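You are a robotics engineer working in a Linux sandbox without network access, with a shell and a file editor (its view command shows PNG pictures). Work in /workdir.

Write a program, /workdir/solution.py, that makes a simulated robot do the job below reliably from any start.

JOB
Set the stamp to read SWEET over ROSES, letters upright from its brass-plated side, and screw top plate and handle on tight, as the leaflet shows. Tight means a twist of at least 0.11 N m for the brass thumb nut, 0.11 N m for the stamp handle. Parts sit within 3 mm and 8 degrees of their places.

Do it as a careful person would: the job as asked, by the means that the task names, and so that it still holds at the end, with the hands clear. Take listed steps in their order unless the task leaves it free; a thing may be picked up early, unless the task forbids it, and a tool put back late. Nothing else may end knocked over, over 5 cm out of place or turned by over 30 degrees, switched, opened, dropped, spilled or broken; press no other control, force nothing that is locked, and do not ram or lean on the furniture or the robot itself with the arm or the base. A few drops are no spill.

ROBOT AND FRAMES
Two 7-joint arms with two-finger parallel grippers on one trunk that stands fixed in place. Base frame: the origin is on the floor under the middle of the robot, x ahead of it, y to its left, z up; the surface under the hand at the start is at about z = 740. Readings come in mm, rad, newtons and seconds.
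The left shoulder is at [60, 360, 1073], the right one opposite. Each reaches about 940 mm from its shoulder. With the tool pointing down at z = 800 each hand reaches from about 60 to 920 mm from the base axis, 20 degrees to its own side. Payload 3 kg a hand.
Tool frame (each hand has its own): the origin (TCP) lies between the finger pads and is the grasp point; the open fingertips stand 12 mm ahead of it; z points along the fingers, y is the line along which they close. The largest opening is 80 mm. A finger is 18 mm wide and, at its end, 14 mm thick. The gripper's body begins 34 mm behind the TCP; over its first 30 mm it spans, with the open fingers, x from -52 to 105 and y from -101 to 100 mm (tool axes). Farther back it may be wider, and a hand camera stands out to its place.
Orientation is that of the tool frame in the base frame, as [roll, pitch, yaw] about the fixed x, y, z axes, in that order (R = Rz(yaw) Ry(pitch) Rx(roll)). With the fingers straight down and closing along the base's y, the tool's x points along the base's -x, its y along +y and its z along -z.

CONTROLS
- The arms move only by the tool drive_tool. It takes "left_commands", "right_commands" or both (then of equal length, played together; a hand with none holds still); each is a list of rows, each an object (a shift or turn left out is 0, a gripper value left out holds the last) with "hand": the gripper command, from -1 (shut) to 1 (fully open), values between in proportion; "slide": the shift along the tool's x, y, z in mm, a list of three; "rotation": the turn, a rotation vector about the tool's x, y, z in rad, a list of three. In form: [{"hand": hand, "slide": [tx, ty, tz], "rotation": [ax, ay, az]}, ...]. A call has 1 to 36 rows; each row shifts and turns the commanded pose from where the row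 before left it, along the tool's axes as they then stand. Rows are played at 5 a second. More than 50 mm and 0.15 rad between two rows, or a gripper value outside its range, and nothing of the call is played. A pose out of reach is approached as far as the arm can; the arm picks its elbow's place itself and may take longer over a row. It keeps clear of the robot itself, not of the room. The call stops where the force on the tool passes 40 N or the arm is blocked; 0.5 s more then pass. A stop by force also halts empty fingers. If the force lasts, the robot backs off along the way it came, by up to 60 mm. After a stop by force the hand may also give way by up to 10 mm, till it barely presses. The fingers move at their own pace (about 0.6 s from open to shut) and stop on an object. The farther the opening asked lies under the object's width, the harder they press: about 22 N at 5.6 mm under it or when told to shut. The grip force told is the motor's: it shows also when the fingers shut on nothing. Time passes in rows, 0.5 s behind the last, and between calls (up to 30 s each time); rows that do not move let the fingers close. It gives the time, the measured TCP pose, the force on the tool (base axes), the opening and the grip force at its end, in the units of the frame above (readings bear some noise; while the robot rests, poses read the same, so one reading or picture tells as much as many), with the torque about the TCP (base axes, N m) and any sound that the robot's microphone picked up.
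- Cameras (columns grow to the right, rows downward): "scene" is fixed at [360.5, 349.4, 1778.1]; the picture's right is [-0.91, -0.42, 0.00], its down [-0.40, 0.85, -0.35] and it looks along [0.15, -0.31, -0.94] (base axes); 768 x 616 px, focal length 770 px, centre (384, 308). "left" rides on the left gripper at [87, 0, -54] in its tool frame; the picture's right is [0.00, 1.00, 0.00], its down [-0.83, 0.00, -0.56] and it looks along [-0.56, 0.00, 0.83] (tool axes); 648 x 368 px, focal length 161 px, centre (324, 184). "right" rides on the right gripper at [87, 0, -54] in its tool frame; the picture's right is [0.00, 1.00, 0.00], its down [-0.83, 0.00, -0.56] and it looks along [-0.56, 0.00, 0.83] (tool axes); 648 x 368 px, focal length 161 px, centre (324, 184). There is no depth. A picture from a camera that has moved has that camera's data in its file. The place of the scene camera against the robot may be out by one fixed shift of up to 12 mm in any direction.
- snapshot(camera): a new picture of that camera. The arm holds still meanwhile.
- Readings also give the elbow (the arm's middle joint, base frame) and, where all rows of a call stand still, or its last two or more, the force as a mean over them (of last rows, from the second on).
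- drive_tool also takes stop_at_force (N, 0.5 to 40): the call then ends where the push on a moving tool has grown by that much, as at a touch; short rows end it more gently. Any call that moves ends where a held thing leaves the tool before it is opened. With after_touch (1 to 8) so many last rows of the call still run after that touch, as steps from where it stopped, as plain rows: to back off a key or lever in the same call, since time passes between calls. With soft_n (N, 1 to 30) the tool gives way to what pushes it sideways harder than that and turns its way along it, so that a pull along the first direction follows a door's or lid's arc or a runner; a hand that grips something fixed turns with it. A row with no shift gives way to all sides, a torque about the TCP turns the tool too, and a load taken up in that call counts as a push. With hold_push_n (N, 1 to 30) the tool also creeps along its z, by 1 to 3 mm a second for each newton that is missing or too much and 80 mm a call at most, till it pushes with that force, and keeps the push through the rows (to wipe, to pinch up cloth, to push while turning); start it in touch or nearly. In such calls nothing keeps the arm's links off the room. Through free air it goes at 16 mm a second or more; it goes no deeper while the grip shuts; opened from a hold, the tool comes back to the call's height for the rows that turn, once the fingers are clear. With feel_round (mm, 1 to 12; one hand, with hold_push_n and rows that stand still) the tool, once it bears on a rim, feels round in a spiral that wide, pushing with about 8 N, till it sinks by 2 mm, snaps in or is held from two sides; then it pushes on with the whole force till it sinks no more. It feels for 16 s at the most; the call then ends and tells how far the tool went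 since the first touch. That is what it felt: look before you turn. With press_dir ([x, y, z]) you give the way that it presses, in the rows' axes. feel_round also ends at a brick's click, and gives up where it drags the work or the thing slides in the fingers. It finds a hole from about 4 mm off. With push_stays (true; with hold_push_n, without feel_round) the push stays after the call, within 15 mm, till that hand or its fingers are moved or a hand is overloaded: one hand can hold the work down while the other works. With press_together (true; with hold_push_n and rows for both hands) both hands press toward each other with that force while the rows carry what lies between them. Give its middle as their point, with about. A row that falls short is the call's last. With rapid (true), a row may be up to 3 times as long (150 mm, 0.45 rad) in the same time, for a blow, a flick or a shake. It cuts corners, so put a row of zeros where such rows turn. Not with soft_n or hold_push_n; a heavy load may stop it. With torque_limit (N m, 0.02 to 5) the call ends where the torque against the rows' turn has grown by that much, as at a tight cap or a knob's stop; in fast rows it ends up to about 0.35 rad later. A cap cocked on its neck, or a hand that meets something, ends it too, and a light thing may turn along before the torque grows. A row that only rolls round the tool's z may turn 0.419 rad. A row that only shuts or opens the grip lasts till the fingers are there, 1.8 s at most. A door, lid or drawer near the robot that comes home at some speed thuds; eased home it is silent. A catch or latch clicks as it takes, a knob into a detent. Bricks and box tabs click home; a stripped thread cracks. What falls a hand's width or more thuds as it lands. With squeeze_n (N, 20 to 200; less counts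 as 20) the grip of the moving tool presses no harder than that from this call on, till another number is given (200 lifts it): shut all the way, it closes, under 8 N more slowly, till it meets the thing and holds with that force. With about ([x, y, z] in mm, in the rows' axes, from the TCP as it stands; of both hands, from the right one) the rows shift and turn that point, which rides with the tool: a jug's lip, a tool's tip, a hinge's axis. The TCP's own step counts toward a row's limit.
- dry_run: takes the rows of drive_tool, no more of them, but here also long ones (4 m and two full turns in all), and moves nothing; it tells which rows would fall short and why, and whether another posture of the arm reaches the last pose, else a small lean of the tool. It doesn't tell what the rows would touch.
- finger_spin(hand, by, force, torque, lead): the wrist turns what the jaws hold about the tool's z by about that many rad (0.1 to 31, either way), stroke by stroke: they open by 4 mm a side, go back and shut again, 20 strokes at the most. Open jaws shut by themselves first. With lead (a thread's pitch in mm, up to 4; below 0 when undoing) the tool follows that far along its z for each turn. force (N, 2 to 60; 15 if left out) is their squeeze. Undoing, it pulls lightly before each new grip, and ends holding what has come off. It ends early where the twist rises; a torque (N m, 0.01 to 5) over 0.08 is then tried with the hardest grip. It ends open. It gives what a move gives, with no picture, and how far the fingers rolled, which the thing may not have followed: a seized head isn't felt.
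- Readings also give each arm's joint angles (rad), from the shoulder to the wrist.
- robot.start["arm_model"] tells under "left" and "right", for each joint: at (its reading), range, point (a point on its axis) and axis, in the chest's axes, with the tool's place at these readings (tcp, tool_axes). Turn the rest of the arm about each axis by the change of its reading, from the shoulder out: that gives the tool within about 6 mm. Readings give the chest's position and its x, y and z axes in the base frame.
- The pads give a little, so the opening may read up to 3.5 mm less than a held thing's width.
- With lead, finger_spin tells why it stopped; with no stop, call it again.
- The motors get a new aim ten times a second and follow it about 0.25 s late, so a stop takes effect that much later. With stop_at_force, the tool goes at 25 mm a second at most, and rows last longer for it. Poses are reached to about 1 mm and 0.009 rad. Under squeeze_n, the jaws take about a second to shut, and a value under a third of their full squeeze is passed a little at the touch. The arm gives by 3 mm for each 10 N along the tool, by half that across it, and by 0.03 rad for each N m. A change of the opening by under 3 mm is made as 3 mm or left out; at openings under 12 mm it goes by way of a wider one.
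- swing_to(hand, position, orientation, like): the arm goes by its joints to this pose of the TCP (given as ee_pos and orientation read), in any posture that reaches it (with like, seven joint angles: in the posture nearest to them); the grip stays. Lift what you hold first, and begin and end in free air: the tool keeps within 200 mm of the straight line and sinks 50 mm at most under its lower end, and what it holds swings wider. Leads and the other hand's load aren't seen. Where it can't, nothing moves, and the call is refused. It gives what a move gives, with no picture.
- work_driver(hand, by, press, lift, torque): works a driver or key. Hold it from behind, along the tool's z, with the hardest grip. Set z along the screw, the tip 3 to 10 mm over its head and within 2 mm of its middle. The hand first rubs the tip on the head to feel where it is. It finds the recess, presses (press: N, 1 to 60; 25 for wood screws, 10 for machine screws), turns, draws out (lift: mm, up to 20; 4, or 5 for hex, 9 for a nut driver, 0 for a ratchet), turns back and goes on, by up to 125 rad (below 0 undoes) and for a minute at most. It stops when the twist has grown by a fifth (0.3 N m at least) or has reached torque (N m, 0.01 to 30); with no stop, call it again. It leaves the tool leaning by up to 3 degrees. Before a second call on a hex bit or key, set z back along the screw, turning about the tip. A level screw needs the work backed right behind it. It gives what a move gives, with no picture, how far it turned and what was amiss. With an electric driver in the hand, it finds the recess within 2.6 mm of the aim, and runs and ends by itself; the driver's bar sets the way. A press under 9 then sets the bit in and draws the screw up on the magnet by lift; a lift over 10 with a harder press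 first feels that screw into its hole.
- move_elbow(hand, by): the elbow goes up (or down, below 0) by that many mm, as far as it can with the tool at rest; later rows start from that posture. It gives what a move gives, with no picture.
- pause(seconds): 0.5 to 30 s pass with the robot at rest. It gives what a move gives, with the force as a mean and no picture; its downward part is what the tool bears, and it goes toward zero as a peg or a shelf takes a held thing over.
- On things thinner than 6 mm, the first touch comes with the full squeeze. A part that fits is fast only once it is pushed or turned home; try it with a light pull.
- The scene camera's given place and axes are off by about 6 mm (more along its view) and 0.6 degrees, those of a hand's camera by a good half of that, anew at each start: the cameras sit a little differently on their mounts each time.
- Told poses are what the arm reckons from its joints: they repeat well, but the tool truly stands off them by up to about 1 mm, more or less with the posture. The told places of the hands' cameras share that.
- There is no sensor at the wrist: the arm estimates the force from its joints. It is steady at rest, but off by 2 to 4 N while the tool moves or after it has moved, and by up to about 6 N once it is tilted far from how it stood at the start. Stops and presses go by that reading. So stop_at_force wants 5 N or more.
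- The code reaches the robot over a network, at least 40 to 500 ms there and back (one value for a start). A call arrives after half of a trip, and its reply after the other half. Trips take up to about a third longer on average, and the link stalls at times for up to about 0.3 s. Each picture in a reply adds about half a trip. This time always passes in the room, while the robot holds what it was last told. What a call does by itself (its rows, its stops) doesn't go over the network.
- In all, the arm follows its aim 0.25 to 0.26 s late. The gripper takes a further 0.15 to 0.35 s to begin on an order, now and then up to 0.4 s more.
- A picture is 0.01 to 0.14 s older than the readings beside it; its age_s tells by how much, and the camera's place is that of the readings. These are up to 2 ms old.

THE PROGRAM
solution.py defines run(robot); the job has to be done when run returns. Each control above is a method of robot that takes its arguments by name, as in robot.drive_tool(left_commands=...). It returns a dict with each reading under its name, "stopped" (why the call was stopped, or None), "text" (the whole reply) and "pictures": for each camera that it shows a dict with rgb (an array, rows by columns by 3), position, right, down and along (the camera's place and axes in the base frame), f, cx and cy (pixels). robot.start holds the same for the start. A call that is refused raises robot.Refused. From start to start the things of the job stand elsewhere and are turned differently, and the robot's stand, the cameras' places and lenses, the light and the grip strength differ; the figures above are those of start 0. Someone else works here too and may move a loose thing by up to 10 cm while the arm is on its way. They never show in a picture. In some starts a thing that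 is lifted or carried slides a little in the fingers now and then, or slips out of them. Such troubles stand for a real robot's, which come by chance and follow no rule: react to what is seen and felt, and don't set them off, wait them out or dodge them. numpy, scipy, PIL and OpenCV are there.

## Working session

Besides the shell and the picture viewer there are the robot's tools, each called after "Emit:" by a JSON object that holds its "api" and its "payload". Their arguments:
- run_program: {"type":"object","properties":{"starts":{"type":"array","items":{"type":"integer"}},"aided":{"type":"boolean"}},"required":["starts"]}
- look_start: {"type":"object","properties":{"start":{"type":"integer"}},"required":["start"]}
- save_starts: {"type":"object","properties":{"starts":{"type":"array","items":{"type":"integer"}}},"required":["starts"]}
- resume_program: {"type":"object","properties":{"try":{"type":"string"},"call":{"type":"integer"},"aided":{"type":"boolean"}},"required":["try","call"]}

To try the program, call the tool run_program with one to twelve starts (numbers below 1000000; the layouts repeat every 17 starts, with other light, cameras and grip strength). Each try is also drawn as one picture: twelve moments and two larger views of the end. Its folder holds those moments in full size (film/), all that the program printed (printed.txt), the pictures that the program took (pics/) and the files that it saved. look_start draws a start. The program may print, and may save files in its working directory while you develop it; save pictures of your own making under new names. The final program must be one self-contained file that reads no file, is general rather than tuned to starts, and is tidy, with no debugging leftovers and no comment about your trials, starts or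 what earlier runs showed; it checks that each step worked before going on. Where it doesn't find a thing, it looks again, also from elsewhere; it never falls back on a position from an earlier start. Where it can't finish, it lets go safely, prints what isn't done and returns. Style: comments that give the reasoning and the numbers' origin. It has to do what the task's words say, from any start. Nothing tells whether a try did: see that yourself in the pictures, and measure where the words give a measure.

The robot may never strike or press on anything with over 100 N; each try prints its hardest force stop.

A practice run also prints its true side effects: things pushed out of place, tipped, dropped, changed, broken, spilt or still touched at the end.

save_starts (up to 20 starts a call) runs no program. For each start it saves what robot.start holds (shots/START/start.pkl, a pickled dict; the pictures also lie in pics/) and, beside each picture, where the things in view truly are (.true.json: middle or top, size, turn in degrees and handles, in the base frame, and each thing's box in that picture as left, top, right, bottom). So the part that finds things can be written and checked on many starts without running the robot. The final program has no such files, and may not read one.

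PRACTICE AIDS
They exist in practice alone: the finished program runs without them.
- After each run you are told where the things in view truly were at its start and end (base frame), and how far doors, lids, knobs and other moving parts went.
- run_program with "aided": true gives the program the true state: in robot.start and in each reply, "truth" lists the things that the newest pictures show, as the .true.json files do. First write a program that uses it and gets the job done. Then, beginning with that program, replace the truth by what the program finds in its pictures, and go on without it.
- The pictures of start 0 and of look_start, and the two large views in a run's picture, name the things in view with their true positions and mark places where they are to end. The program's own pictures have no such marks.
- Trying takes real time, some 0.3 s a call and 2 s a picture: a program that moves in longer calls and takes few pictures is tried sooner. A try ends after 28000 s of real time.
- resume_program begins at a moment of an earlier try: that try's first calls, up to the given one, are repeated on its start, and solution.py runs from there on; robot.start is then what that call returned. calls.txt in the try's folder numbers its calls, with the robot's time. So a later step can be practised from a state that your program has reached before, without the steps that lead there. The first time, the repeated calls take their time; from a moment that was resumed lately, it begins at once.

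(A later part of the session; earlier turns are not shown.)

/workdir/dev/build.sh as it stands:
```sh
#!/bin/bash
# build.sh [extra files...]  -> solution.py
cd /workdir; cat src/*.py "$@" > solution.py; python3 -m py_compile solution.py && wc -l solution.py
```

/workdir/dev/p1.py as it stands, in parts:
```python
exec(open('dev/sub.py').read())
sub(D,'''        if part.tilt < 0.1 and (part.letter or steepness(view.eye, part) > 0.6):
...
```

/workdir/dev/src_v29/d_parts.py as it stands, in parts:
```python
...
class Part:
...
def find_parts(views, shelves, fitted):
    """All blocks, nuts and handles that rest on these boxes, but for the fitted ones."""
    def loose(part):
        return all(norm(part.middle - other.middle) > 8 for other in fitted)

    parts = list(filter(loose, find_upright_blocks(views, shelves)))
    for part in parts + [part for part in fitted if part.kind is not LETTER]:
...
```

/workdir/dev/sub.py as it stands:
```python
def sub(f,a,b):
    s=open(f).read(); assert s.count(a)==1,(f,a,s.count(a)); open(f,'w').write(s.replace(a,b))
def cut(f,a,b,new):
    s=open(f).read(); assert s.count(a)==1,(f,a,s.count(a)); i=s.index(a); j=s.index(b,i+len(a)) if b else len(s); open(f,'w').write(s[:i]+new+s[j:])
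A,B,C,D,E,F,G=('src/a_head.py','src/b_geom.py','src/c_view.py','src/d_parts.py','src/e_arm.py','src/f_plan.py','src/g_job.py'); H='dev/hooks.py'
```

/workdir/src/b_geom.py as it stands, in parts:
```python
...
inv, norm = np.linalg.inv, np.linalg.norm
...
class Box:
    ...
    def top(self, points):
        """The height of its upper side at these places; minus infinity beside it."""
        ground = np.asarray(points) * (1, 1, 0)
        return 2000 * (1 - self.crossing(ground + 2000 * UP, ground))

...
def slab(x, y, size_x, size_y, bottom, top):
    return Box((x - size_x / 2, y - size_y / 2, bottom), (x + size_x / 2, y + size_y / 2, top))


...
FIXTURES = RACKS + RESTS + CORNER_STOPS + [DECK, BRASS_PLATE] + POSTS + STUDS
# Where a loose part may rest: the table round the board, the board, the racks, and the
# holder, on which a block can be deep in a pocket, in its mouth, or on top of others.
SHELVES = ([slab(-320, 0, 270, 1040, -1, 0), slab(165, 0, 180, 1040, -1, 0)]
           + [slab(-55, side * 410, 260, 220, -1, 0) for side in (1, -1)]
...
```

```bash
cd /workdir; export OMP_NUM_THREADS=1 OPENBLAS_NUM_THREADS=1; python3 - <<'EOF'
exec(open('dev/sub.py').read())
sub(B,"slab(-320, 0, 270, 1040, -1, 0)","slab(-319, 0, 268, 1040, -1, 0)")
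sub(B,'''# Where a loose part may rest: the table round the board, the board, the racks, and the
# holder, on which a block can be deep in a pocket, in its mouth, or on top of others.
''','''# Where a loose part may rest: the table from its edge to the leaflet, the board, the racks,
# and the holder, on which a block can be deep in a pocket, in its mouth, or on top of others.
''')
sub(D,'''    def loose(part):
        return all(norm(part.middle - other.middle) > 8 for other in fitted)
''','''    def loose(part):
        supported = any(shelf.top(part.middle) > 0 for shelf in shelves)    # the floor is wood too
        return supported and all(norm(part.middle - other.middle) > 8 for other in fitted)
''')
EOF
(python3 dev/t21.py 030_start70_1361 030_start70_1433 029_start70_1093 029_start74_848 026_start86_9999 > /tmp/a.txt 2>&1 &); python3 dev/t21.py 030_start76_563 030_start76_641 028_start74_986 028_start81_887 029_start72_1463 2>&1 | cut -c1-70; sleep 30; grep -v recog /tmp/a.txt | cut -c1-70
```

```text
## 030_start76_563 [array([862.5, -33.7, 740. ]), array([862.5, -33.7,
  andle~79[-225.8  126.3   13. ] s0.85 seat inf shift 2.10 right [ 1.5
  b nut~0[ 64.6 175.   16. ] s0.71 seat 2.90 shift 2.90 left [-0.  0.]
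  b nut~0[-182.8 -118.1   16. ] s0.82 seat 1.06 shift 1.06 right [1.05
## 030_start76_641 [array([862.4, -33.5, 740. ]), array([862.4, -33.5,
  andle~79[-225.5  126.3   13. ] s0.83 seat inf shift 2.10 right [ 1.5
  b nut~0[ 64.4 175.1  16. ] s0.70 seat 2.87 shift 2.87 left [-0.  0.]
  b nut~0[-182.6 -117.7   16. ] s0.82 seat 1.06 shift 1.06 right [1.05
  plate~10[ -3.2 -65.5  62.9] s0.27 seat 1.65 shift 1.65 right [1.57 0
     recog None
## 028_start74_986 [array([900.9, 128.2, 740. ]), array([900.9, 128.2,
  andle~90[-106.3 -116.1   23. ] s0.91 seat inf shift 1.57 left [-3.1 
  b nut~180[-32.6  92.1  16. ] s0.67 seat inf shift 2.41 left [-1.57 -
  b nut~0[-87.9 176.2  16. ] s0.76 seat 1.32 shift 1.32 left [-0.  0.]
     recog (array([683.5, 316.7, 756. ]), np.float64(0.71), np.float64
## 028_start81_887 [array([812. , 114.8, 740. ]), array([812. , 114.8,
  andle~90[ -52.9 -284.5   23. ] s0.91 seat inf shift 1.29 right [ 1.8
  b nut~0[-59.5  85.9  16. ] s0.85 seat 2.58 shift 2.58 left [-1.05  0
     recog (array([613.1, 176.5, 756. ]), np.float64(0.78), np.float64
  b nut~90[-43.   -0.2  18. ] s0.76 seat inf shift 8.61 right [3.14 0.
## 029_start72_1463 [array([808.1, -65.2, 740. ]), array([808.1, -65.2
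  andle~90[  63.1 -277.9   23. ] s0.88 seat inf shift 2.92 right [ 0.2
  b nut~0[16.8 90.2 16. ] s0.56 seat inf shift 9.23 left [1.57 0.7 ]>[
     recog (array([688.9,  33. , 756. ]), np.float64(0.19), np.float64
  b nut~0[-9.6 82.2 16. ] s0.43 seat inf shift inf 
     recog (array([664.7,  23.1, 756. ]), np.float64(0.36), np.float64
[[  1.    -0.01   0.   673.38]
 [  0.01   1.     0.    40.39]
 [  0.     0.     1.   737.76]
 [  0.     0.     0.     1.  ]]
## 030_start70_1361 [array([862.6,   4.9, 740. ]), array([862.6,   4.9
  andle~79[-445.7  115.5   13. ] s0.78 seat inf shift 1.13 right [2.18
## 030_start70_1433 [array([862.7,   5. , 740. ]), array([862.7,   5. 
  andle~79[-445.8  115.2   13. ] s0.79 seat inf shift 1.13 right [2.18
## 029_start70_1093 [array([861.9,   4.5, 740. ]), array([861.9,   4.5
  andle~79[-245.3  -75.2   13. ] s0.81 seat inf shift 1.22 right [ 1.5
  b nut~90[ -7.  -49.2  52. ] s0.26 seat inf shift 4.73 left [-0.79 -0
## 029_start74_848 [array([900.7, 128.2, 740. ]), array([900.7, 128.2,
  andle~90[-106.3 -115.9   23. ] s0.91 seat inf shift 1.56 left [-3.1 
  b nut~0[-17.5  92.2  16. ] s0.69 seat 10.32 shift 1.96 left [1.57 0.
## 026_start86_9999 [array([788.3,  50.4, 740. ]), array([788.3,  50.4
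  blockE~0[-18.1 249.   32. ] s0.83 seat 0.97 shift 0.97 left [0.23 0.
  blockE~0[  -8.1 -211.7   32. ] s0.90 seat 1.03 shift 1.03 right [0.3
  blockR~0[ 15.9 142.9  32. ] s0.89 seat 1.89 shift 1.89 left [-1.71  
  andle~0[ 33.1 167.3  37. ] s0.78 seat 1.00 shift 1.00 left [-2.09  0
  block~99[ 50.4 240.2  22.5] s0.63 seat inf shift 8.19 left [-0.46  0
  block~90[ 95.4 160.6   9.5] s0.47 seat inf shift 8.49 left [ 0.02 -0
  b nut~90[  53.6 -111.8   18. ] s0.57 seat inf shift 7.80 left [-2.42
  b nut~180[ 99.  118.2   7. ] s0.69 seat inf shift 7.13 left [-0.   -
  block~90[-57.3 137.6  25.5] s0.55 seat inf shift 1.85 right [ 1.36 -
  block~90[-31.  167.7  25.5] s0.51 seat inf shift 2.80 right [ 0.8 -0
  block~90[-2.8 96.  18.5] s0.52 seat inf shift inf 
  block~90[  3.7 123.5  25.5] s0.34 seat inf shift 8.74 left [-1.79  0
  plate~0[-125.4    0.5   24. ] s0.72 seat 1.00 shift 1.00 left [-1.57
[[  1.    -0.01   0.   673.38]
 [  0.01   1.     0.    40.39]
 [  0.     0.     1.   737.76]
 [  0.     0.     0.     1.  ]]
```

```bash
cd /workdir; dev/build.sh; python3 dev/lint.py | grep -v "unused local\|undefined"; rm -rf dev/src_v29; cp -r src dev/src_v29; cp solution.py dev/solution_v29.py; grep -n -i "open(\|pickle\|truth\|start [0-9]\|trial" solution.py
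```

```text
2241 solution.py
dups []
unused ['run']
long [] trail []
```

Emit:
{"api": "run_program", "payload": {"starts": [136,137,138,139,140,141,142,143,144,145,146,147], "aided": false}}

```text
start 136: the program ran to its end; ended at 1518 s after 664 calls; force stops 0; side effects: none; picture: runs/031_start136/film.png
truly, at the start (base frame, mm): letter block middle [553.0, -195.0, 765.0], turned 14.0 degrees; letter block middle [730.0, 209.0, 765.0], turned 90.0 degrees; letter block middle [787.0, -242.0, 749.0], turned 18.0 degrees; letter block middle [664.0, 391.0, 756.0], turned -176.0 degrees; letter block middle [538.0, 191.0, 765.0], turned 25.0 degrees; letter block middle [412.0, -111.0, 756.0], turned -4.0 degrees; letter block middle [453.0, -154.0, 756.0], turned 135.0 degrees; letter block middle [576.0, 165.0, 765.0], turned 82.0 degrees; letter block middle [427.0, -227.0, 756.0], turned 120.0 degrees; letter block middle [543.0, 246.0, 765.0], turned -95.0 degrees; clear top plate middle [547.0, 40.0, 764.0], turned -90.0 degrees; brass thumb nut middle [470.0, -58.0, 747.0], turned 144.0 degrees; brass thumb nut middle [597.0, 329.0, 756.0], turned -45.0 degrees; stamp handle middle [698.0, -237.0, 762.0], turned 159.0 degrees; stamp project board middle [617.0, 40.0, 748.0], turned -90.0 degrees; stamp holder middle [672.0, 40.0, 773.0], turned -90.0 degrees
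truly, at the end (base frame, mm): letter block middle [654.0, 39.0, 767.0], turned -89.0 degrees; letter block middle [688.0, 62.0, 767.0], turned -89.0 degrees; letter block middle [655.0, 17.0, 767.0], turned -90.0 degrees; letter block middle [689.0, 40.0, 767.0], turned -89.0 degrees; letter block middle [689.0, -4.0, 767.0], turned -89.0 degrees; letter block middle [654.0, 83.0, 767.0], turned -90.0 degrees; letter block middle [654.0, 61.0, 767.0], turned -90.0 degrees; letter block middle [655.0, -5.0, 767.0], turned -89.0 degrees; letter block middle [688.0, 18.0, 767.0], turned -90.0 degrees; letter block middle [688.0, 84.0, 767.0], turned -89.0 degrees; clear top plate middle [672.0, 39.0, 790.0], turned -89.0 degrees; brass thumb nut middle [672.0, -27.0, 796.0], turned -134.0 degrees; brass thumb nut middle [671.0, 107.0, 796.0], turned -56.0 degrees; stamp handle middle [672.0, 39.0, 810.0], turned 46.0 degrees; floral cloth middle [744.0, -475.0, 766.0], its own corners [[788.0, -519.0, 740.0], [697.0, -613.0, 758.0], [612.0, -395.0, 740.0], [759.0, -293.0, 740.0]], 29% lying open; blue t-shirt middle [489.0, -919.0, 742.0], its own corners (two of the hem, then the upper outer ends) [[234.0, -791.0, 742.0], [286.0, -1120.0, 742.0], [641.0, -1150.0, 743.0], [562.0, -652.0, 743.0]], the middle of its top edge [689.0, -887.0, 742.0], 100% lying open
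At letter 2 of ROSES: the block is not where it was.
The stamp is set and screwed tight.

start 137: the program ran to its end; ended at 1437 s after 570 calls; force stops 0; side effects: none; picture: runs/031_start137/film.png
truly, at the start (base frame, mm): letter block middle [589.0, -111.0, 765.0], turned 165.0 degrees; letter block middle [822.0, 387.0, 756.0], turned -21.0 degrees; letter block middle [745.0, -9.0, 765.0], turned 14.0 degrees; letter block middle [583.0, 215.0, 765.0], turned -16.0 degrees; letter block middle [494.0, 282.0, 765.0], turned 78.0 degrees; letter block middle [521.0, -17.0, 765.0], turned 174.0 degrees; letter block middle [687.0, -13.0, 765.0], turned -170.0 degrees; letter block middle [810.0, 350.0, 756.0], turned 180.0 degrees; letter block middle [641.0, -181.0, 765.0], turned -159.0 degrees; letter block middle [639.0, 450.0, 756.0], turned -105.0 degrees; clear top plate middle [547.0, 90.0, 764.0], turned -90.0 degrees; brass thumb nut middle [690.0, 462.0, 747.0], turned 30.0 degrees; brass thumb nut middle [439.0, 200.0, 747.0], turned -4.0 degrees; stamp handle middle [584.0, -173.0, 763.0], turned -166.0 degrees; stamp project board middle [617.0, 90.0, 748.0], turned -90.0 degrees; stamp holder middle [672.0, 90.0, 773.0], turned -90.0 degrees
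truly, at the end (base frame, mm): letter block middle [689.0, 133.0, 767.0], turned -90.0 degrees; letter block middle [689.0, 111.0, 767.0], turned -90.0 degrees; letter block middle [655.0, 67.0, 767.0], turned -90.0 degrees; letter block middle [689.0, 89.0, 767.0], turned -91.0 degrees; letter block middle [689.0, 45.0, 767.0], turned -90.0 degrees; letter block middle [655.0, 133.0, 767.0], turned -90.0 degrees; letter block middle [655.0, 111.0, 767.0], turned -90.0 degrees; letter block middle [655.0, 45.0, 767.0], turned -90.0 degrees; letter block middle [689.0, 67.0, 767.0], turned -90.0 degrees; letter block middle [655.0, 89.0, 767.0], turned -90.0 degrees; clear top plate middle [671.0, 88.0, 790.0], turned -90.0 degrees; brass thumb nut middle [672.0, 156.0, 796.0], turned -9.0 degrees; brass thumb nut middle [671.0, 22.0, 796.0], turned -15.0 degrees; stamp handle middle [671.0, 88.0, 810.0], turned 36.0 degrees; floral cloth middle [744.0, -425.0, 766.0], its own corners [[788.0, -469.0, 740.0], [697.0, -563.0, 758.0], [612.0, -345.0, 740.0], [759.0, -243.0, 740.0]], 29% lying open; blue t-shirt middle [489.0, -869.0, 742.0], its own corners (two of the hem, then the upper outer ends) [[234.0, -741.0, 742.0], [286.0, -1070.0, 742.0], [641.0, -1100.0, 743.0], [562.0, -602.0, 743.0]], the middle of its top edge [689.0, -837.0, 742.0], 100% lying open
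At the handle: the handle is not where it was.
The stamp is set and screwed tight.

start 138: the program ran to its end; ended at 1339 s after 543 calls; force stops 0; side effects: none; picture: runs/031_start138/film.png
truly, at the start (base frame, mm): letter block middle [456.0, -238.0, 756.0], turned 96.0 degrees; letter block middle [561.0, 150.0, 765.0], turned 3.0 degrees; letter block middle [767.0, -380.0, 749.0], turned -36.0 degrees; letter block middle [613.0, 116.0, 765.0], turned -180.0 degrees; letter block middle [599.0, 75.0, 765.0], turned 92.0 degrees; letter block middle [595.0, -290.0, 765.0], turned 167.0 degrees; letter block middle [518.0, -210.0, 756.0], turned -21.0 degrees; letter block middle [790.0, 100.0, 765.0], turned -16.0 degrees; letter block middle [648.0, -268.0, 765.0], turned -178.0 degrees; letter block middle [778.0, -172.0, 765.0], turned 73.0 degrees; clear top plate middle [613.0, -116.0, 763.0], turned 83.0 degrees; brass thumb nut middle [559.0, 230.0, 756.0], turned -21.0 degrees; brass thumb nut middle [746.0, 298.0, 747.0], turned 57.0 degrees; stamp handle middle [476.0, -134.0, 753.0], turned -9.0 degrees; stamp holder middle [722.0, -60.0, 773.0], turned -90.0 degrees; stamp project board middle [667.0, -60.0, 748.0], turned -90.0 degrees
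truly, at the end (base frame, mm): letter block middle [705.0, -60.0, 767.0], turned -89.0 degrees; letter block middle [739.0, -38.0, 767.0], turned -90.0 degrees; letter block middle [705.0, -82.0, 767.0], turned -90.0 degrees; letter block middle [739.0, -82.0, 767.0], turned -90.0 degrees; letter block middle [739.0, -103.0, 767.0], turned -90.0 degrees; letter block middle [705.0, -16.0, 767.0], turned -90.0 degrees; letter block middle [705.0, -38.0, 767.0], turned -89.0 degrees; letter block middle [706.0, -104.0, 767.0], turned -90.0 degrees; letter block middle [739.0, -60.0, 767.0], turned -90.0 degrees; letter block middle [739.0, -16.0, 767.0], turned -90.0 degrees; clear top plate middle [722.0, -59.0, 790.0], turned 90.0 degrees; brass thumb nut middle [722.0, -127.0, 796.0], turned -60.0 degrees; brass thumb nut middle [722.0, 7.0, 796.0], turned 45.0 degrees; stamp handle middle [722.0, -59.0, 810.0], turned -105.0 degrees; floral cloth middle [794.0, -575.0, 766.0], its own corners [[838.0, -619.0, 740.0], [747.0, -714.0, 759.0], [663.0, -495.0, 740.0], [809.0, -394.0, 740.0]], 29% lying open
The stamp is set and screwed tight.

start 139: the program ran to its end; ended at 2101 s after 884 calls; force stops 0; side effects: none; picture: runs/031_start139/film.png
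truly, at the start (base frame, mm): letter block middle [870.0, -163.0, 756.0], turned 180.0 degrees; letter block middle [702.0, 308.0, 765.0], turned -87.0 degrees; letter block middle [705.0, -240.0, 765.0], turned 117.0 degrees; letter block middle [551.0, 265.0, 765.0], turned 69.0 degrees; letter block middle [496.0, 220.0, 765.0], turned 149.0 degrees; letter block middle [520.0, -76.0, 765.0], turned -54.0 degrees; letter block middle [659.0, -231.0, 765.0], turned 46.0 degrees; letter block middle [772.0, 365.0, 749.0], turned 55.0 degrees; letter block middle [570.0, -190.0, 765.0], turned -94.0 degrees; letter block middle [409.0, -56.0, 756.0], turned -105.0 degrees; clear top plate middle [547.0, 40.0, 764.0], turned -90.0 degrees; brass thumb nut middle [745.0, 155.0, 756.0], turned -129.0 degrees; brass thumb nut middle [527.0, 320.0, 756.0], turned 119.0 degrees; stamp handle middle [493.0, -168.0, 763.0], turned 53.0 degrees; stamp holder middle [672.0, 40.0, 773.0], turned -90.0 degrees; stamp project board middle [617.0, 40.0, 748.0], turned -90.0 degrees
truly, at the end (base frame, mm): letter block middle [655.0, -4.0, 767.0], turned -91.0 degrees; letter block middle [689.0, 62.0, 767.0], turned -91.0 degrees; letter block middle [655.0, 18.0, 767.0], turned -91.0 degrees; letter block middle [688.0, 18.0, 767.0], turned -90.0 degrees; letter block middle [688.0, -4.0, 767.0], turned -90.0 degrees; letter block middle [655.0, 85.0, 767.0], turned -91.0 degrees; letter block middle [655.0, 62.0, 767.0], turned -90.0 degrees; letter block middle [655.0, 40.0, 767.0], turned -91.0 degrees; letter block middle [688.0, 40.0, 767.0], turned -90.0 degrees; letter block middle [689.0, 84.0, 767.0], turned -91.0 degrees; clear top plate middle [672.0, 40.0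, 790.0], turned -91.0 degrees; brass thumb nut middle [671.0, -27.0, 796.0], turned -87.0 degrees; brass thumb nut middle [672.0, 107.0, 796.0], turned 111.0 degrees; stamp handle middle [672.0, 40.0, 810.0], turned 45.0 degrees; floral cloth middle [744.0, -475.0, 766.0], its own corners [[787.0, -520.0, 740.0], [697.0, -614.0, 758.0], [612.0, -395.0, 740.0], [759.0, -293.0, 740.0]], 29% lying open; blue t-shirt middle [488.0, -919.0, 742.0], its own corners (two of the hem, then the upper outer ends) [[233.0, -791.0, 742.0], [285.0, -1120.0, 742.0], [641.0, -1150.0, 743.0], [562.0, -652.0, 743.0]], the middle of its top edge [688.0, -887.0, 742.0], 100% lying open
At letter 3 of SWEET: the block slipped out of the fingers.
At letter 5 of SWEET: the block slipped out of the fingers.
At the left thumb nut: the thumb nut slipped out of the fingers.
The stamp is set and screwed tight.

start 140: the program ran to its end; ended at 1427 s after 599 calls; force stops 0; side effects: none; picture: runs/031_start140/film.png
truly, at the start (base frame, mm): letter block middle [516.0, -241.0, 765.0], turned 89.0 degrees; letter block middle [834.0, 208.0, 756.0], turned -112.0 degrees; letter block middle [684.0, -346.0, 765.0], turned 79.0 degrees; letter block middle [577.0, 149.0, 765.0], turned -42.0 degrees; letter block middle [538.0, 204.0, 765.0], turned 108.0 degrees; letter block middle [396.0, -240.0, 756.0], turned -62.0 degrees; letter block middle [720.0, -170.0, 765.0], turned -143.0 degrees; letter block middle [494.0, 120.0, 765.0], turned -96.0 degrees; letter block middle [499.0, -169.0, 765.0], turned -76.0 degrees; letter block middle [584.0, 50.0, 765.0], turned 0.0 degrees; clear top plate middle [547.0, -60.0, 764.0], turned -90.0 degrees; brass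 thumb nut middle [771.0, 295.0, 747.0], turned 13.0 degrees; brass thumb nut middle [734.0, 85.0, 756.0], turned 24.0 degrees; stamp handle middle [736.0, -338.0, 763.0], turned -78.0 degrees; stamp project board middle [617.0, -60.0, 748.0], turned -90.0 degrees; stamp holder middle [672.0, -60.0, 773.0], turned -90.0 degrees
truly, at the end (base frame, mm): letter block middle [654.0, -104.0, 767.0], turned -91.0 degrees; letter block middle [688.0, -39.0, 767.0], turned -90.0 degrees; letter block middle [654.0, -82.0, 767.0], turned -91.0 degrees; letter block middle [688.0, -61.0, 767.0], turned -91.0 degrees; letter block middle [688.0, -104.0, 767.0], turned -90.0 degrees; letter block middle [655.0, -16.0, 767.0], turned -90.0 degrees; letter block middle [654.0, -38.0, 767.0], turned -91.0 degrees; letter block middle [689.0, -16.0, 767.0], turned -90.0 degrees; letter block middle [688.0, -82.0, 767.0], turned -90.0 degrees; letter block middle [654.0, -60.0, 767.0], turned -91.0 degrees; clear top plate middle [671.0, -60.0, 790.0], turned -91.0 degrees; brass thumb nut middle [672.0, 7.0, 796.0], turned -23.0 degrees; brass thumb nut middle [671.0, -127.0, 796.0], turned -76.0 degrees; stamp handle middle [671.0, -60.0, 810.0], turned 44.0 degrees; floral cloth middle [744.0, -575.0, 766.0], its own corners [[788.0, -619.0, 740.0], [697.0, -713.0, 758.0], [613.0, -495.0, 740.0], [759.0, -393.0, 740.0]], 29% lying open
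At the left thumb nut: the thumb nut is not where it was.
The stamp is set and screwed tight.

start 141: the program ran to its end; ended at 1936 s after 956 calls; force stops 0; side effects: none; picture: runs/031_start141/film.png
truly, at the start (base frame, mm): letter block middle [418.0, -122.0, 756.0], turned -66.0 degrees; letter block middle [623.0, 94.0, 765.0], turned 129.0 degrees; letter block middle [469.0, -245.0, 749.0], turned 30.0 degrees; letter block middle [579.0, 202.0, 765.0], turned -144.0 degrees; letter block middle [877.0, 242.0, 756.0], turned 53.0 degrees; letter block middle [730.0, 137.0, 765.0], turned -137.0 degrees; letter block middle [845.0, -283.0, 756.0], turned 148.0 degrees; letter block middle [710.0, 334.0, 756.0], turned 22.0 degrees; letter block middle [540.0, -276.0, 765.0], turned -53.0 degrees; letter block middle [721.0, -165.0, 765.0], turned 84.0 degrees; clear top plate middle [547.0, -10.0, 764.0], turned -90.0 degrees; brass thumb nut middle [780.0, 236.0, 747.0], turned -31.0 degrees; brass thumb nut middle [518.0, 164.0, 756.0], turned -22.0 degrees; stamp handle middle [541.0, -227.0, 763.0], turned 14.0 degrees; stamp project board middle [617.0, -10.0, 748.0], turned -90.0 degrees; stamp holder middle [672.0, -10.0, 773.0], turned -90.0 degrees
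truly, at the end (base frame, mm): letter block middle [690.0, 35.0, 767.0], turned -91.0 degrees; letter block middle [689.0, 13.0, 767.0], turned -90.0 degrees; letter block middle [655.0, -31.0, 767.0], turned -90.0 degrees; letter block middle [689.0, -9.0, 767.0], turned -90.0 degrees; letter block middle [689.0, -53.0, 767.0], turned -90.0 degrees; letter block middle [656.0, 35.0, 767.0], turned -90.0 degrees; letter block middle [656.0, 13.0, 767.0], turned -90.0 degrees; letter block middle [656.0, -9.0, 767.0], turned -90.0 degrees; letter block middle [689.0, -31.0, 767.0], turned -91.0 degrees; letter block middle [655.0, -53.0, 767.0], turned -90.0 degrees; clear top plate middle [673.0, -9.0, 790.0], turned -91.0 degrees; brass thumb nut middle [673.0, 58.0, 796.0], turned -97.0 degrees; brass thumb nut middle [672.0, -76.0, 796.0], turned -60.0 degrees; stamp handle middle [673.0, -9.0, 810.0], turned 15.0 degrees; floral cloth middle [744.0, -525.0, 766.0], its own corners [[788.0, -569.0, 740.0], [697.0, -663.0, 758.0], [612.0, -445.0, 740.0], [759.0, -343.0, 740.0]], 29% lying open
At letter 5 of SWEET: the block slipped out of the fingers.
At letter 5 of SWEET: the fingers met something over the block.
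At letter 5 of SWEET: letter 5 of SWEET is not seated.
At letter 2 of ROSES: the block slipped out of the fingers.
The stamp is set and screwed tight.

start 142: the program ran to its end; ended at 1396 s after 548 calls; force stops 0; side effects: none; picture: runs/031_start142/film.png
truly, at the start (base frame, mm): letter block middle [591.0, -89.0, 765.0], turned 97.0 degrees; letter block middle [682.0, 375.0, 765.0], turned -45.0 degrees; letter block middle [839.0, 56.0, 765.0], turned 4.0 degrees; letter block middle [723.0, 411.0, 765.0], turned -119.0 degrees; letter block middle [730.0, 503.0, 756.0], turned -87.0 degrees; letter block middle [836.0, -11.0, 765.0], turned 4.0 degrees; letter block middle [544.0, 38.0, 756.0], turned -28.0 degrees; letter block middle [662.0, 243.0, 765.0], turned 63.0 degrees; letter block middle [840.0, -130.0, 765.0], turned -151.0 degrees; letter block middle [546.0, 301.0, 749.0], turned -170.0 degrees; clear top plate middle [647.0, 140.0, 764.0], turned -90.0 degrees; brass thumb nut middle [621.0, 421.0, 756.0], turned 126.0 degrees; brass thumb nut middle [684.0, 316.0, 756.0], turned 149.0 degrees; stamp handle middle [665.0, 24.0, 763.0], turned 93.0 degrees; stamp project board middle [717.0, 140.0, 748.0], turned -90.0 degrees; stamp holder middle [772.0, 140.0, 773.0], turned -90.0 degrees
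truly, at the end (base frame, mm): letter block middle [790.0, 185.0, 767.0], turned -90.0 degrees; letter block middle [790.0, 163.0, 767.0], turned -90.0 degrees; letter block middle [790.0, 119.0, 767.0], turned -89.0 degrees; letter block middle [790.0, 141.0, 767.0], turned -89.0 degrees; letter block middle [791.0, 97.0, 767.0], turned -89.0 degrees; letter block middle [756.0, 185.0, 767.0], turned -89.0 degrees; letter block middle [756.0, 163.0, 767.0], turned -89.0 degrees; letter block middle [756.0, 141.0, 767.0], turned -90.0 degrees; letter block middle [756.0, 118.0, 767.0], turned -90.0 degrees; letter block middle [757.0, 97.0, 767.0], turned -89.0 degrees; clear top plate middle [774.0, 141.0, 790.0], turned -89.0 degrees; brass thumb nut middle [773.0, 74.0, 796.0], turned 94.0 degrees; brass thumb nut middle [772.0, 208.0, 796.0], turned 81.0 degrees; stamp handle middle [774.0, 141.0, 810.0], turned -45.0 degrees; blue t-shirt middle [588.0, -819.0, 742.0], its own corners (two of the hem, then the upper outer ends) [[333.0, -691.0, 742.0], [385.0, -1020.0, 742.0], [741.0, -1050.0, 743.0], [662.0, -552.0, 743.0]], the middle of its top edge [788.0, -787.0, 742.0], 100% lying open; floral cloth middle [844.0, -375.0, 766.0], its own corners [[887.0, -420.0, 740.0], [797.0, -514.0, 758.0], [712.0, -295.0, 740.0], [859.0, -193.0, 740.0]], 29% lying open
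The stamp is set and screwed tight.

start 143: the program ran to its end; ended at 1522 s after 607 calls; force stops 0; side effects: none; picture: runs/031_start143/film.png
truly, at the start (base frame, mm): letter block middle [785.0, -294.0, 765.0], turned 148.0 degrees; letter block middle [790.0, 283.0, 765.0], turned -169.0 degrees; letter block middle [562.0, -148.0, 765.0], turned 131.0 degrees; letter block middle [544.0, 49.0, 765.0], turned -173.0 degrees; letter block middle [598.0, 272.0, 765.0], turned 81.0 degrees; letter block middle [778.0, -208.0, 765.0], turned -115.0 degrees; letter block middle [486.0, -125.0, 756.0], turned -26.0 degrees; letter block middle [789.0, -106.0, 765.0], turned -31.0 degrees; letter block middle [707.0, -305.0, 765.0], turned -17.0 degrees; letter block middle [640.0, 225.0, 765.0], turned 68.0 degrees; clear top plate middle [597.0, -10.0, 764.0], turned -90.0 degrees; brass thumb nut middle [579.0, 214.0, 756.0], turned -122.0 degrees; brass thumb nut middle [687.0, 319.0, 747.0], turned 84.0 degrees; stamp handle middle [504.0, -231.0, 753.0], turned -125.0 degrees; stamp project board middle [667.0, -10.0, 748.0], turned -90.0 degrees; stamp holder middle [722.0, -10.0, 773.0], turned -90.0 degrees
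truly, at the end (base frame, mm): letter block middle [704.0, -10.0, 767.0], turned -90.0 degrees; letter block middle [738.0, 12.0, 767.0], turned -90.0 degrees; letter block middle [704.0, -32.0, 767.0], turned -90.0 degrees; letter block middle [738.0, -10.0, 767.0], turned -90.0 degrees; letter block middle [738.0, -54.0, 767.0], turned -90.0 degrees; letter block middle [704.0, 34.0, 767.0], turned -90.0 degrees; letter block middle [704.0, 12.0, 767.0], turned -90.0 degrees; letter block middle [705.0, -54.0, 767.0], turned -90.0 degrees; letter block middle [738.0, -32.0, 767.0], turned -90.0 degrees; letter block middle [738.0, 34.0, 767.0], turned -90.0 degrees; clear top plate middle [722.0, -10.0, 790.0], turned -90.0 degrees; brass thumb nut middle [721.0, -77.0, 796.0], turned -161.0 degrees; brass thumb nut middle [721.0, 57.0, 796.0], turned 104.0 degrees; stamp handle middle [722.0, -10.0, 810.0], turned -105.0 degrees; floral cloth middle [794.0, -525.0, 766.0], its own corners [[838.0, -569.0, 740.0], [747.0, -663.0, 758.0], [662.0, -445.0, 740.0], [809.0, -343.0, 740.0]], 29% lying open
At letter 5 of SWEET: the block is not where it was.
The stamp is set and screwed tight.

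start 144: the program ran to its end; ended at 1320 s after 513 calls; force stops 0; side effects: none; picture: runs/031_start144/film.png
truly, at the start (base frame, mm): letter block middle [548.0, -262.0, 765.0], turned -39.0 degrees; letter block middle [585.0, 107.0, 765.0], turned 149.0 degrees; letter block middle [783.0, -300.0, 765.0], turned 150.0 degrees; letter block middle [647.0, 354.0, 756.0], turned -162.0 degrees; letter block middle [556.0, 258.0, 765.0], turned -168.0 degrees; letter block middle [817.0, -197.0, 756.0], turned 28.0 degrees; letter block middle [779.0, -125.0, 765.0], turned -108.0 degrees; letter block middle [602.0, 204.0, 765.0], turned 171.0 degrees; letter block middle [698.0, -296.0, 765.0], turned 107.0 degrees; letter block middle [593.0, 241.0, 765.0], turned 124.0 degrees; clear top plate middle [597.0, -10.0, 764.0], turned -90.0 degrees; brass thumb nut middle [787.0, 165.0, 756.0], turned 114.0 degrees; brass thumb nut middle [539.0, -128.0, 756.0], turned 57.0 degrees; stamp handle middle [496.0, 117.0, 753.0], turned -171.0 degrees; stamp project board middle [667.0, -10.0, 748.0], turned -90.0 degrees; stamp holder middle [722.0, -10.0, 773.0], turned -90.0 degrees
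truly, at the end (base frame, mm): letter block middle [706.0, -9.0, 767.0], turned -90.0 degrees; letter block middle [740.0, 13.0, 767.0], turned -91.0 degrees; letter block middle [740.0, -9.0, 767.0], turned -91.0 degrees; letter block middle [706.0, -31.0, 767.0], turned -90.0 degrees; letter block middle [740.0, -53.0, 767.0], turned -90.0 degrees; letter block middle [706.0, 35.0, 767.0], turned -90.0 degrees; letter block middle [706.0, 13.0, 767.0], turned -90.0 degrees; letter block middle [740.0, 35.0, 767.0], turned -91.0 degrees; letter block middle [740.0, -31.0, 767.0], turned -90.0 degrees; letter block middle [706.0, -53.0, 767.0], turned -90.0 degrees; clear top plate middle [723.0, -9.0, 790.0], turned -90.0 degrees; brass thumb nut middle [722.0, -77.0, 796.0], turned 10.0 degrees; brass thumb nut middle [723.0, 57.0, 796.0], turned 78.0 degrees; stamp handle middle [723.0, -9.0, 810.0], turned -165.0 degrees; floral cloth middle [794.0, -525.0, 766.0], its own corners [[838.0, -569.0, 740.0], [747.0, -663.0, 758.0], [662.0, -445.0, 740.0], [809.0, -343.0, 740.0]], 29% lying open
The stamp is set and screwed tight.

start 145: the program ran to its end; ended at 1606 s after 693 calls; force stops 0; side effects: none; picture: runs/031_start145/film.png
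truly, at the start (base frame, mm): letter block middle [908.0, -245.0, 756.0], turned 20.0 degrees; letter block middle [609.0, 335.0, 749.0], turned 150.0 degrees; letter block middle [776.0, -301.0, 765.0], turned -32.0 degrees; letter block middle [632.0, 187.0, 765.0], turned 75.0 degrees; letter block middle [778.0, 264.0, 765.0], turned -24.0 degrees; letter block middle [502.0, -230.0, 756.0], turned 25.0 degrees; letter block middle [640.0, -128.0, 765.0], turned -116.0 degrees; letter block middle [744.0, -116.0, 765.0], turned 0.0 degrees; letter block middle [783.0, -86.0, 765.0], turned 99.0 degrees; letter block middle [694.0, 259.0, 765.0], turned -172.0 degrees; clear top plate middle [622.0, 20.0, 762.0], turned 89.0 degrees; brass thumb nut middle [635.0, 270.0, 756.0], turned -174.0 degrees; brass thumb nut middle [787.0, 102.0, 756.0], turned 47.0 degrees; stamp handle middle [579.0, -239.0, 763.0], turned -159.0 degrees; stamp holder middle [722.0, -10.0, 773.0], turned -90.0 degrees; stamp project board middle [667.0, -10.0, 748.0], turned -90.0 degrees
truly, at the end (base frame, mm): letter block middle [706.0, -55.0, 767.0], turned -90.0 degrees; letter block middle [740.0, 12.0, 767.0], turned -90.0 degrees; letter block middle [740.0, -10.0, 767.0], turned -90.0 degrees; letter block middle [706.0, -32.0, 767.0], turned -90.0 degrees; letter block middle [740.0, -54.0, 767.0], turned -90.0 degrees; letter block middle [706.0, 34.0, 767.0], turned -91.0 degrees; letter block middle [706.0, 12.0, 767.0], turned -89.0 degrees; letter block middle [706.0, -10.0, 767.0], turned -89.0 degrees; letter block middle [740.0, -32.0, 767.0], turned -90.0 degrees; letter block middle [739.0, 34.0, 767.0], turned -90.0 degrees; clear top plate middle [722.0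, -9.0, 790.0], turned 90.0 degrees; brass thumb nut middle [722.0, 57.0, 796.0], turned 174.0 degrees; brass thumb nut middle [723.0, -77.0, 796.0], turned -57.0 degrees; stamp handle middle [723.0, -9.0, 810.0], turned -75.0 degrees; floral cloth middle [794.0, -525.0, 766.0], its own corners [[838.0, -569.0, 740.0], [747.0, -663.0, 758.0], [662.0, -445.0, 740.0], [809.0, -343.0, 740.0]], 29% lying open
At letter 1 of ROSES: the block slipped out of the fingers.
The stamp is set and screwed tight.

start 146: the program ran to its end; ended at 1374 s after 525 calls; force stops 0; side effects: none; picture: runs/031_start146/film.png
truly, at the start (base frame, mm): letter block middle [741.0, -239.0, 765.0], turned 40.0 degrees; letter block middle [653.0, 209.0, 765.0], turned -13.0 degrees; letter block middle [467.0, -203.0, 749.0], turned 34.0 degrees; letter block middle [555.0, 202.0, 765.0], turned -68.0 degrees; letter block middle [709.0, 302.0, 756.0], turned 174.0 degrees; letter block middle [459.0, -296.0, 749.0], turned 157.0 degrees; letter block middle [599.0, -151.0, 765.0], turned -1.0 degrees; letter block middle [506.0, 109.0, 765.0], turned 166.0 degrees; letter block middle [597.0, -196.0, 765.0], turned 54.0 degrees; letter block middle [619.0, 44.0, 765.0], turned -107.0 degrees; clear top plate middle [547.0, -60.0, 764.0], turned -90.0 degrees; brass thumb nut middle [609.0, 225.0, 756.0], turned -107.0 degrees; brass thumb nut middle [450.0, -135.0, 747.0], turned 99.0 degrees; stamp handle middle [408.0, 71.0, 753.0], turned -7.0 degrees; stamp project board middle [617.0, -60.0, 748.0], turned -90.0 degrees; stamp holder middle [672.0, -60.0, 773.0], turned -90.0 degrees
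truly, at the end (base frame, mm): letter block middle [656.0, -104.0, 767.0], turned -89.0 degrees; letter block middle [689.0, -38.0, 767.0], turned -90.0 degrees; letter block middle [656.0, -82.0, 767.0], turned -89.0 degrees; letter block middle [689.0, -59.0, 767.0], turned -89.0 degrees; letter block middle [690.0, -103.0, 767.0], turned -89.0 degrees; letter block middle [655.0, -16.0, 767.0], turned -89.0 degrees; letter block middle [656.0, -38.0, 767.0], turned -89.0 degrees; letter block middle [689.0, -16.0, 767.0], turned -89.0 degrees; letter block middle [690.0, -82.0, 767.0], turned -89.0 degrees; letter block middle [656.0, -60.0, 767.0], turned -90.0 degrees; clear top plate middle [672.0, -59.0, 790.0], turned -89.0 degrees; brass thumb nut middle [673.0, -127.0, 796.0], turned -146.0 degrees; brass thumb nut middle [672.0, 7.0, 796.0], turned -178.0 degrees; stamp handle middle [672.0, -59.0, 810.0], turned 107.0 degrees; floral cloth middle [744.0, -575.0, 766.0], its own corners [[788.0, -619.0, 740.0], [697.0, -713.0, 758.0], [613.0, -495.0, 740.0], [759.0, -393.0, 740.0]], 29% lying open
The stamp is set and screwed tight.

start 147: the program ran to its end; ended at 1607 s after 600 calls; force stops 0; side effects: none; picture: runs/031_start147/film.png
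truly, at the start (base frame, mm): letter block middle [662.0, -292.0, 765.0], turned -82.0 degrees; letter block middle [619.0, 241.0, 765.0], turned 159.0 degrees; letter block middle [564.0, -272.0, 765.0], turned -170.0 degrees; letter block middle [658.0, -90.0, 765.0], turned 62.0 degrees; letter block middle [597.0, 179.0, 765.0], turned 108.0 degrees; letter block middle [733.0, -307.0, 765.0], turned -173.0 degrees; letter block middle [774.0, 123.0, 765.0], turned -55.0 degrees; letter block middle [595.0, 99.0, 765.0], turned -74.0 degrees; letter block middle [576.0, -128.0, 765.0], turned -75.0 degrees; letter block middle [540.0, 117.0, 765.0], turned -120.0 degrees; clear top plate middle [597.0, -10.0, 764.0], turned -90.0 degrees; brass thumb nut middle [647.0, 281.0, 756.0], turned 112.0 degrees; brass thumb nut middle [583.0, 248.0, 756.0], turned 97.0 degrees; stamp handle middle [622.0, -219.0, 763.0], turned 4.0 degrees; floral cloth middle [794.0, -525.0, 766.0], its own corners [[838.0, -569.0, 740.0], [747.0, -663.0, 758.0], [662.0, -445.0, 740.0], [809.0, -343.0, 740.0]], 29% lying open; stamp holder middle [722.0, -10.0, 773.0], turned -90.0 degrees
truly, at the end (base frame, mm): letter block middle [704.0, -54.0, 767.0], turned -91.0 degrees; letter block middle [738.0, 11.0, 767.0], turned -91.0 degrees; letter block middle [704.0, -32.0, 767.0], turned -91.0 degrees; letter block middle [738.0, -33.0, 767.0], turned -91.0 degrees; letter block middle [738.0, -55.0, 767.0], turned -91.0 degrees; letter block middle [704.0, 33.0, 767.0], turned -91.0 degrees; letter block middle [704.0, 12.0, 767.0], turned -91.0 degrees; letter block middle [738.0, 33.0, 767.0], turned -91.0 degrees; letter block middle [738.0, -11.0, 767.0], turned -91.0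 degrees; letter block middle [704.0, -10.0, 767.0], turned -91.0 degrees; clear top plate middle [721.0, -10.0, 790.0], turned -91.0 degrees; brass thumb nut middle [722.0, 57.0, 796.0], turned 98.0 degrees; brass thumb nut middle [721.0, -77.0, 796.0], turned 58.0 degrees; stamp handle middle [721.0, -10.0, 810.0], turned 44.0 degrees; floral cloth middle [794.0, -525.0, 766.0], its own corners [[838.0, -569.0, 740.0], [747.0, -663.0, 758.0], [662.0, -445.0, 740.0], [809.0, -343.0, 740.0]], 29% lying open
At letter 2 of SWEET: the block slipped out of the fingers.
The stamp is set and screwed tight.
```

View /workdir/runs/031_start141/film.png

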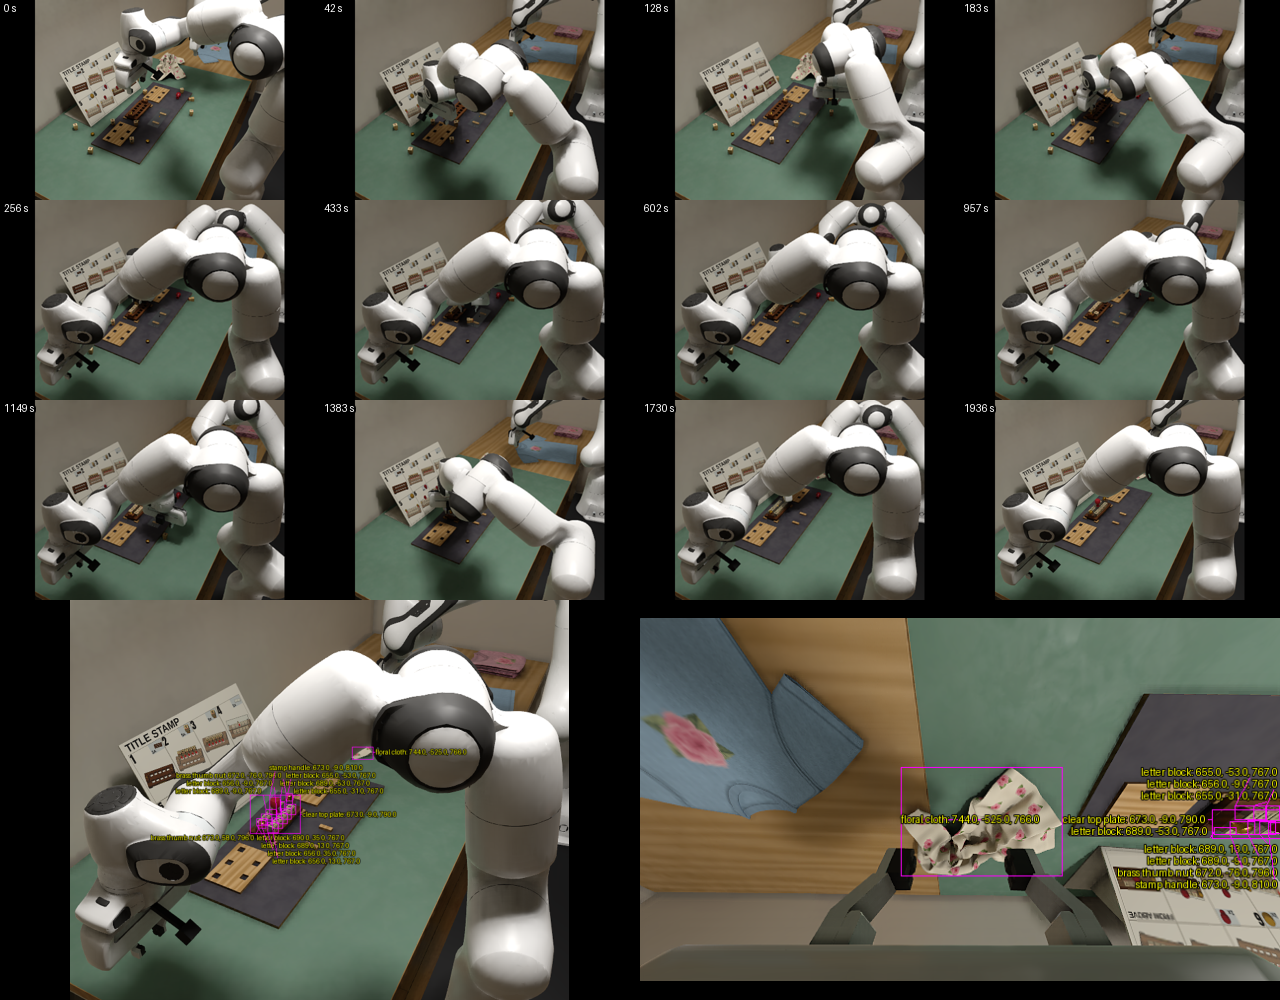

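```bash
cd /workdir; ls runs/031_start141/pics | head -5; ls runs/031_start141/pics | wc -l; ls runs/031_start141/film; head -5 runs/031_start141/calls.txt | cut -c1-250; grep -c . runs/031_start141/calls.txt; grep -n "finger_spin" runs/031_start139/calls.txt | cut -c1-220 | head -20
```

```text
000_left.json
000_left.png
000_right.json
000_right.png
000_scene.json
434
00_0s.png
01_42s.png
02_128s.png
03_183s.png
04_256s.png
05_433s.png
06_602s.png
07_957s.png
08_1149s.png
09_1383s.png
10_1730s.png
11_1936s.png
1 1.2 s drive_tool
2 2.7 s drive_tool
3 2.8 s snapshot
4 2.9 s snapshot
5 7.3 s drive_tool
956
649:649 1192.5 s finger_spin
659:659 1273.8 s finger_spin
669:669 1359.6 s finger_spin
679:679 1391.1 s finger_spin
772:772 1590.8 s finger_spin
782:782 1667.2 s finger_spin
792:792 1751.6 s finger_spin
802:802 1804.4 s finger_spin
812:812 1837.0 s finger_spin
822:822 1888.3 s finger_spin
859:859 1981.5 s finger_spin
868:868 2058.6 s finger_spin
876:876 2084.7 s finger_spin
```

```bash
cd /workdir; ls runs/031_start141/pics/*.png | sed 's#.*/##; s/.png//; s/_left/L/; s/_right/R/' | tr '\n' ' '; echo; grep snapshot runs/031_start141/calls.txt | awk '{printf "%s ", $1}'; cat runs/031_start141/pics/040_*.json | head -40 | tr -d ' \n' | cut -c1-600
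```

```text
000L 000R 000_scene 003L 004R 014L 017L 019L 021L 024L 026L 028L 031L 033L 036L 038L 049R 052R 054R 056R 058R 061R 063R 066R 068R 071R 073R 078L 086L 100L 103L 112L 126L 129L 136L 153L 157R 165R 201R 206L 210L 222L 224L 226L 228L 230L 232L 235L 237L 239L 241L 243L 245L 251L 253L 256L 258L 260L 264R 266R 268R 270R 272R 274R 276R 278R 280R 283R 285R 287R 289R 291R 294R 296R 298R 302R 310L 312L 314L 316L 318L 321L 323L 325L 327L 329L 331L 333L 338L 341L 344L 346L 348L 351R 353R 355R 357R 359R 361R 363R 366R 368R 370R 372R 374R 379R 381R 384R 387R 389R 393R 401R 421L 423L 425L 427L 429L 431L 433L 435L 437L 439L 441L 443L 449L 451L 454L 456L 458L 461R 463R 465R 467R 469R 471R 473R 476R 478R 480R 482R 484R 489R 491R 494R 496R 498R 502R 515R 531L 535L 542L 563L 566L 574L 589L 593R 603L 605L 607L 609L 612L 614L 616L 618L 620L 622L 624L 626L 631L 633L 636L 638L 640L 643R 646R 648R 650R 652R 654R 656R 658R 660R 662R 664R 666R 671R 673R 676R 678R 680R 684R 692R 711R 715L 722L 737L 740L 757R 761R 769R 784R 787R 794R 807R 810R 818R 833L 837L 841L 849L 899R 903R 907R 915R 963R 978L 984L 
3 4 12 14 16 18 20 22 24 26 28 30 32 41 43 45 47 49 51 53 55 57 59 61 65 71 83 86 94 106 109 115 130 134 141 174 178 182 193 195 197 199 201 203 205 207 209 211 213 215 220 222 225 227 229 232 234 236 238 240 242 244 246 248 250 252 254 256 258 261 263 265 268 276 278 280 282 284 286 288 290 292 294 296 298 303 305 308 310 312 315 317 319 321 323 325 327 329 331 333 335 337 342 344 347 349 351 354 362 381 383 385 387 389 391 393 395 397 399 401 403 408 410 413 415 417 420 422 424 426 428 430 432 434 436 438 440 442 447 449 452 454 456 459 472 487 491 497 518 521 529 543 547 557 559 561 563 565 567 569 571 573 575 577 579 584 586 589 591 593 596 598 600 602 604 606 608 610 612 614 616 618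 623 625 628 630 632 635 643 662 666 672 687 690 706 710 718 733 736 743 755 758 766 781 785 789 796 844 848 852 860 905 920 926 cat: 'runs/031_start141/pics/040_*.json': No such file or directory
```

```bash
cd /workdir; python3 - <<'EOF'
import cv2,numpy as np
ims=[]
for n in '157_right 165_right 201_right 206_left 302_right 393_right 401_right 502_right 515_right'.split():
    im=cv2.imread(f'runs/031_start141/pics/{n}.png')[:300,124:524]; im=cv2.convertScaleAbs(im,alpha=1.4); cv2.putText(im,n,(4,16),0,.6,(255,255,0),1); ims.append(im)
cv2.imwrite('viz/a.png',np.vstack([np.hstack(ims[i:i+3]) for i in (0,3,6)]))
EOF
```

```text
(no output)
```

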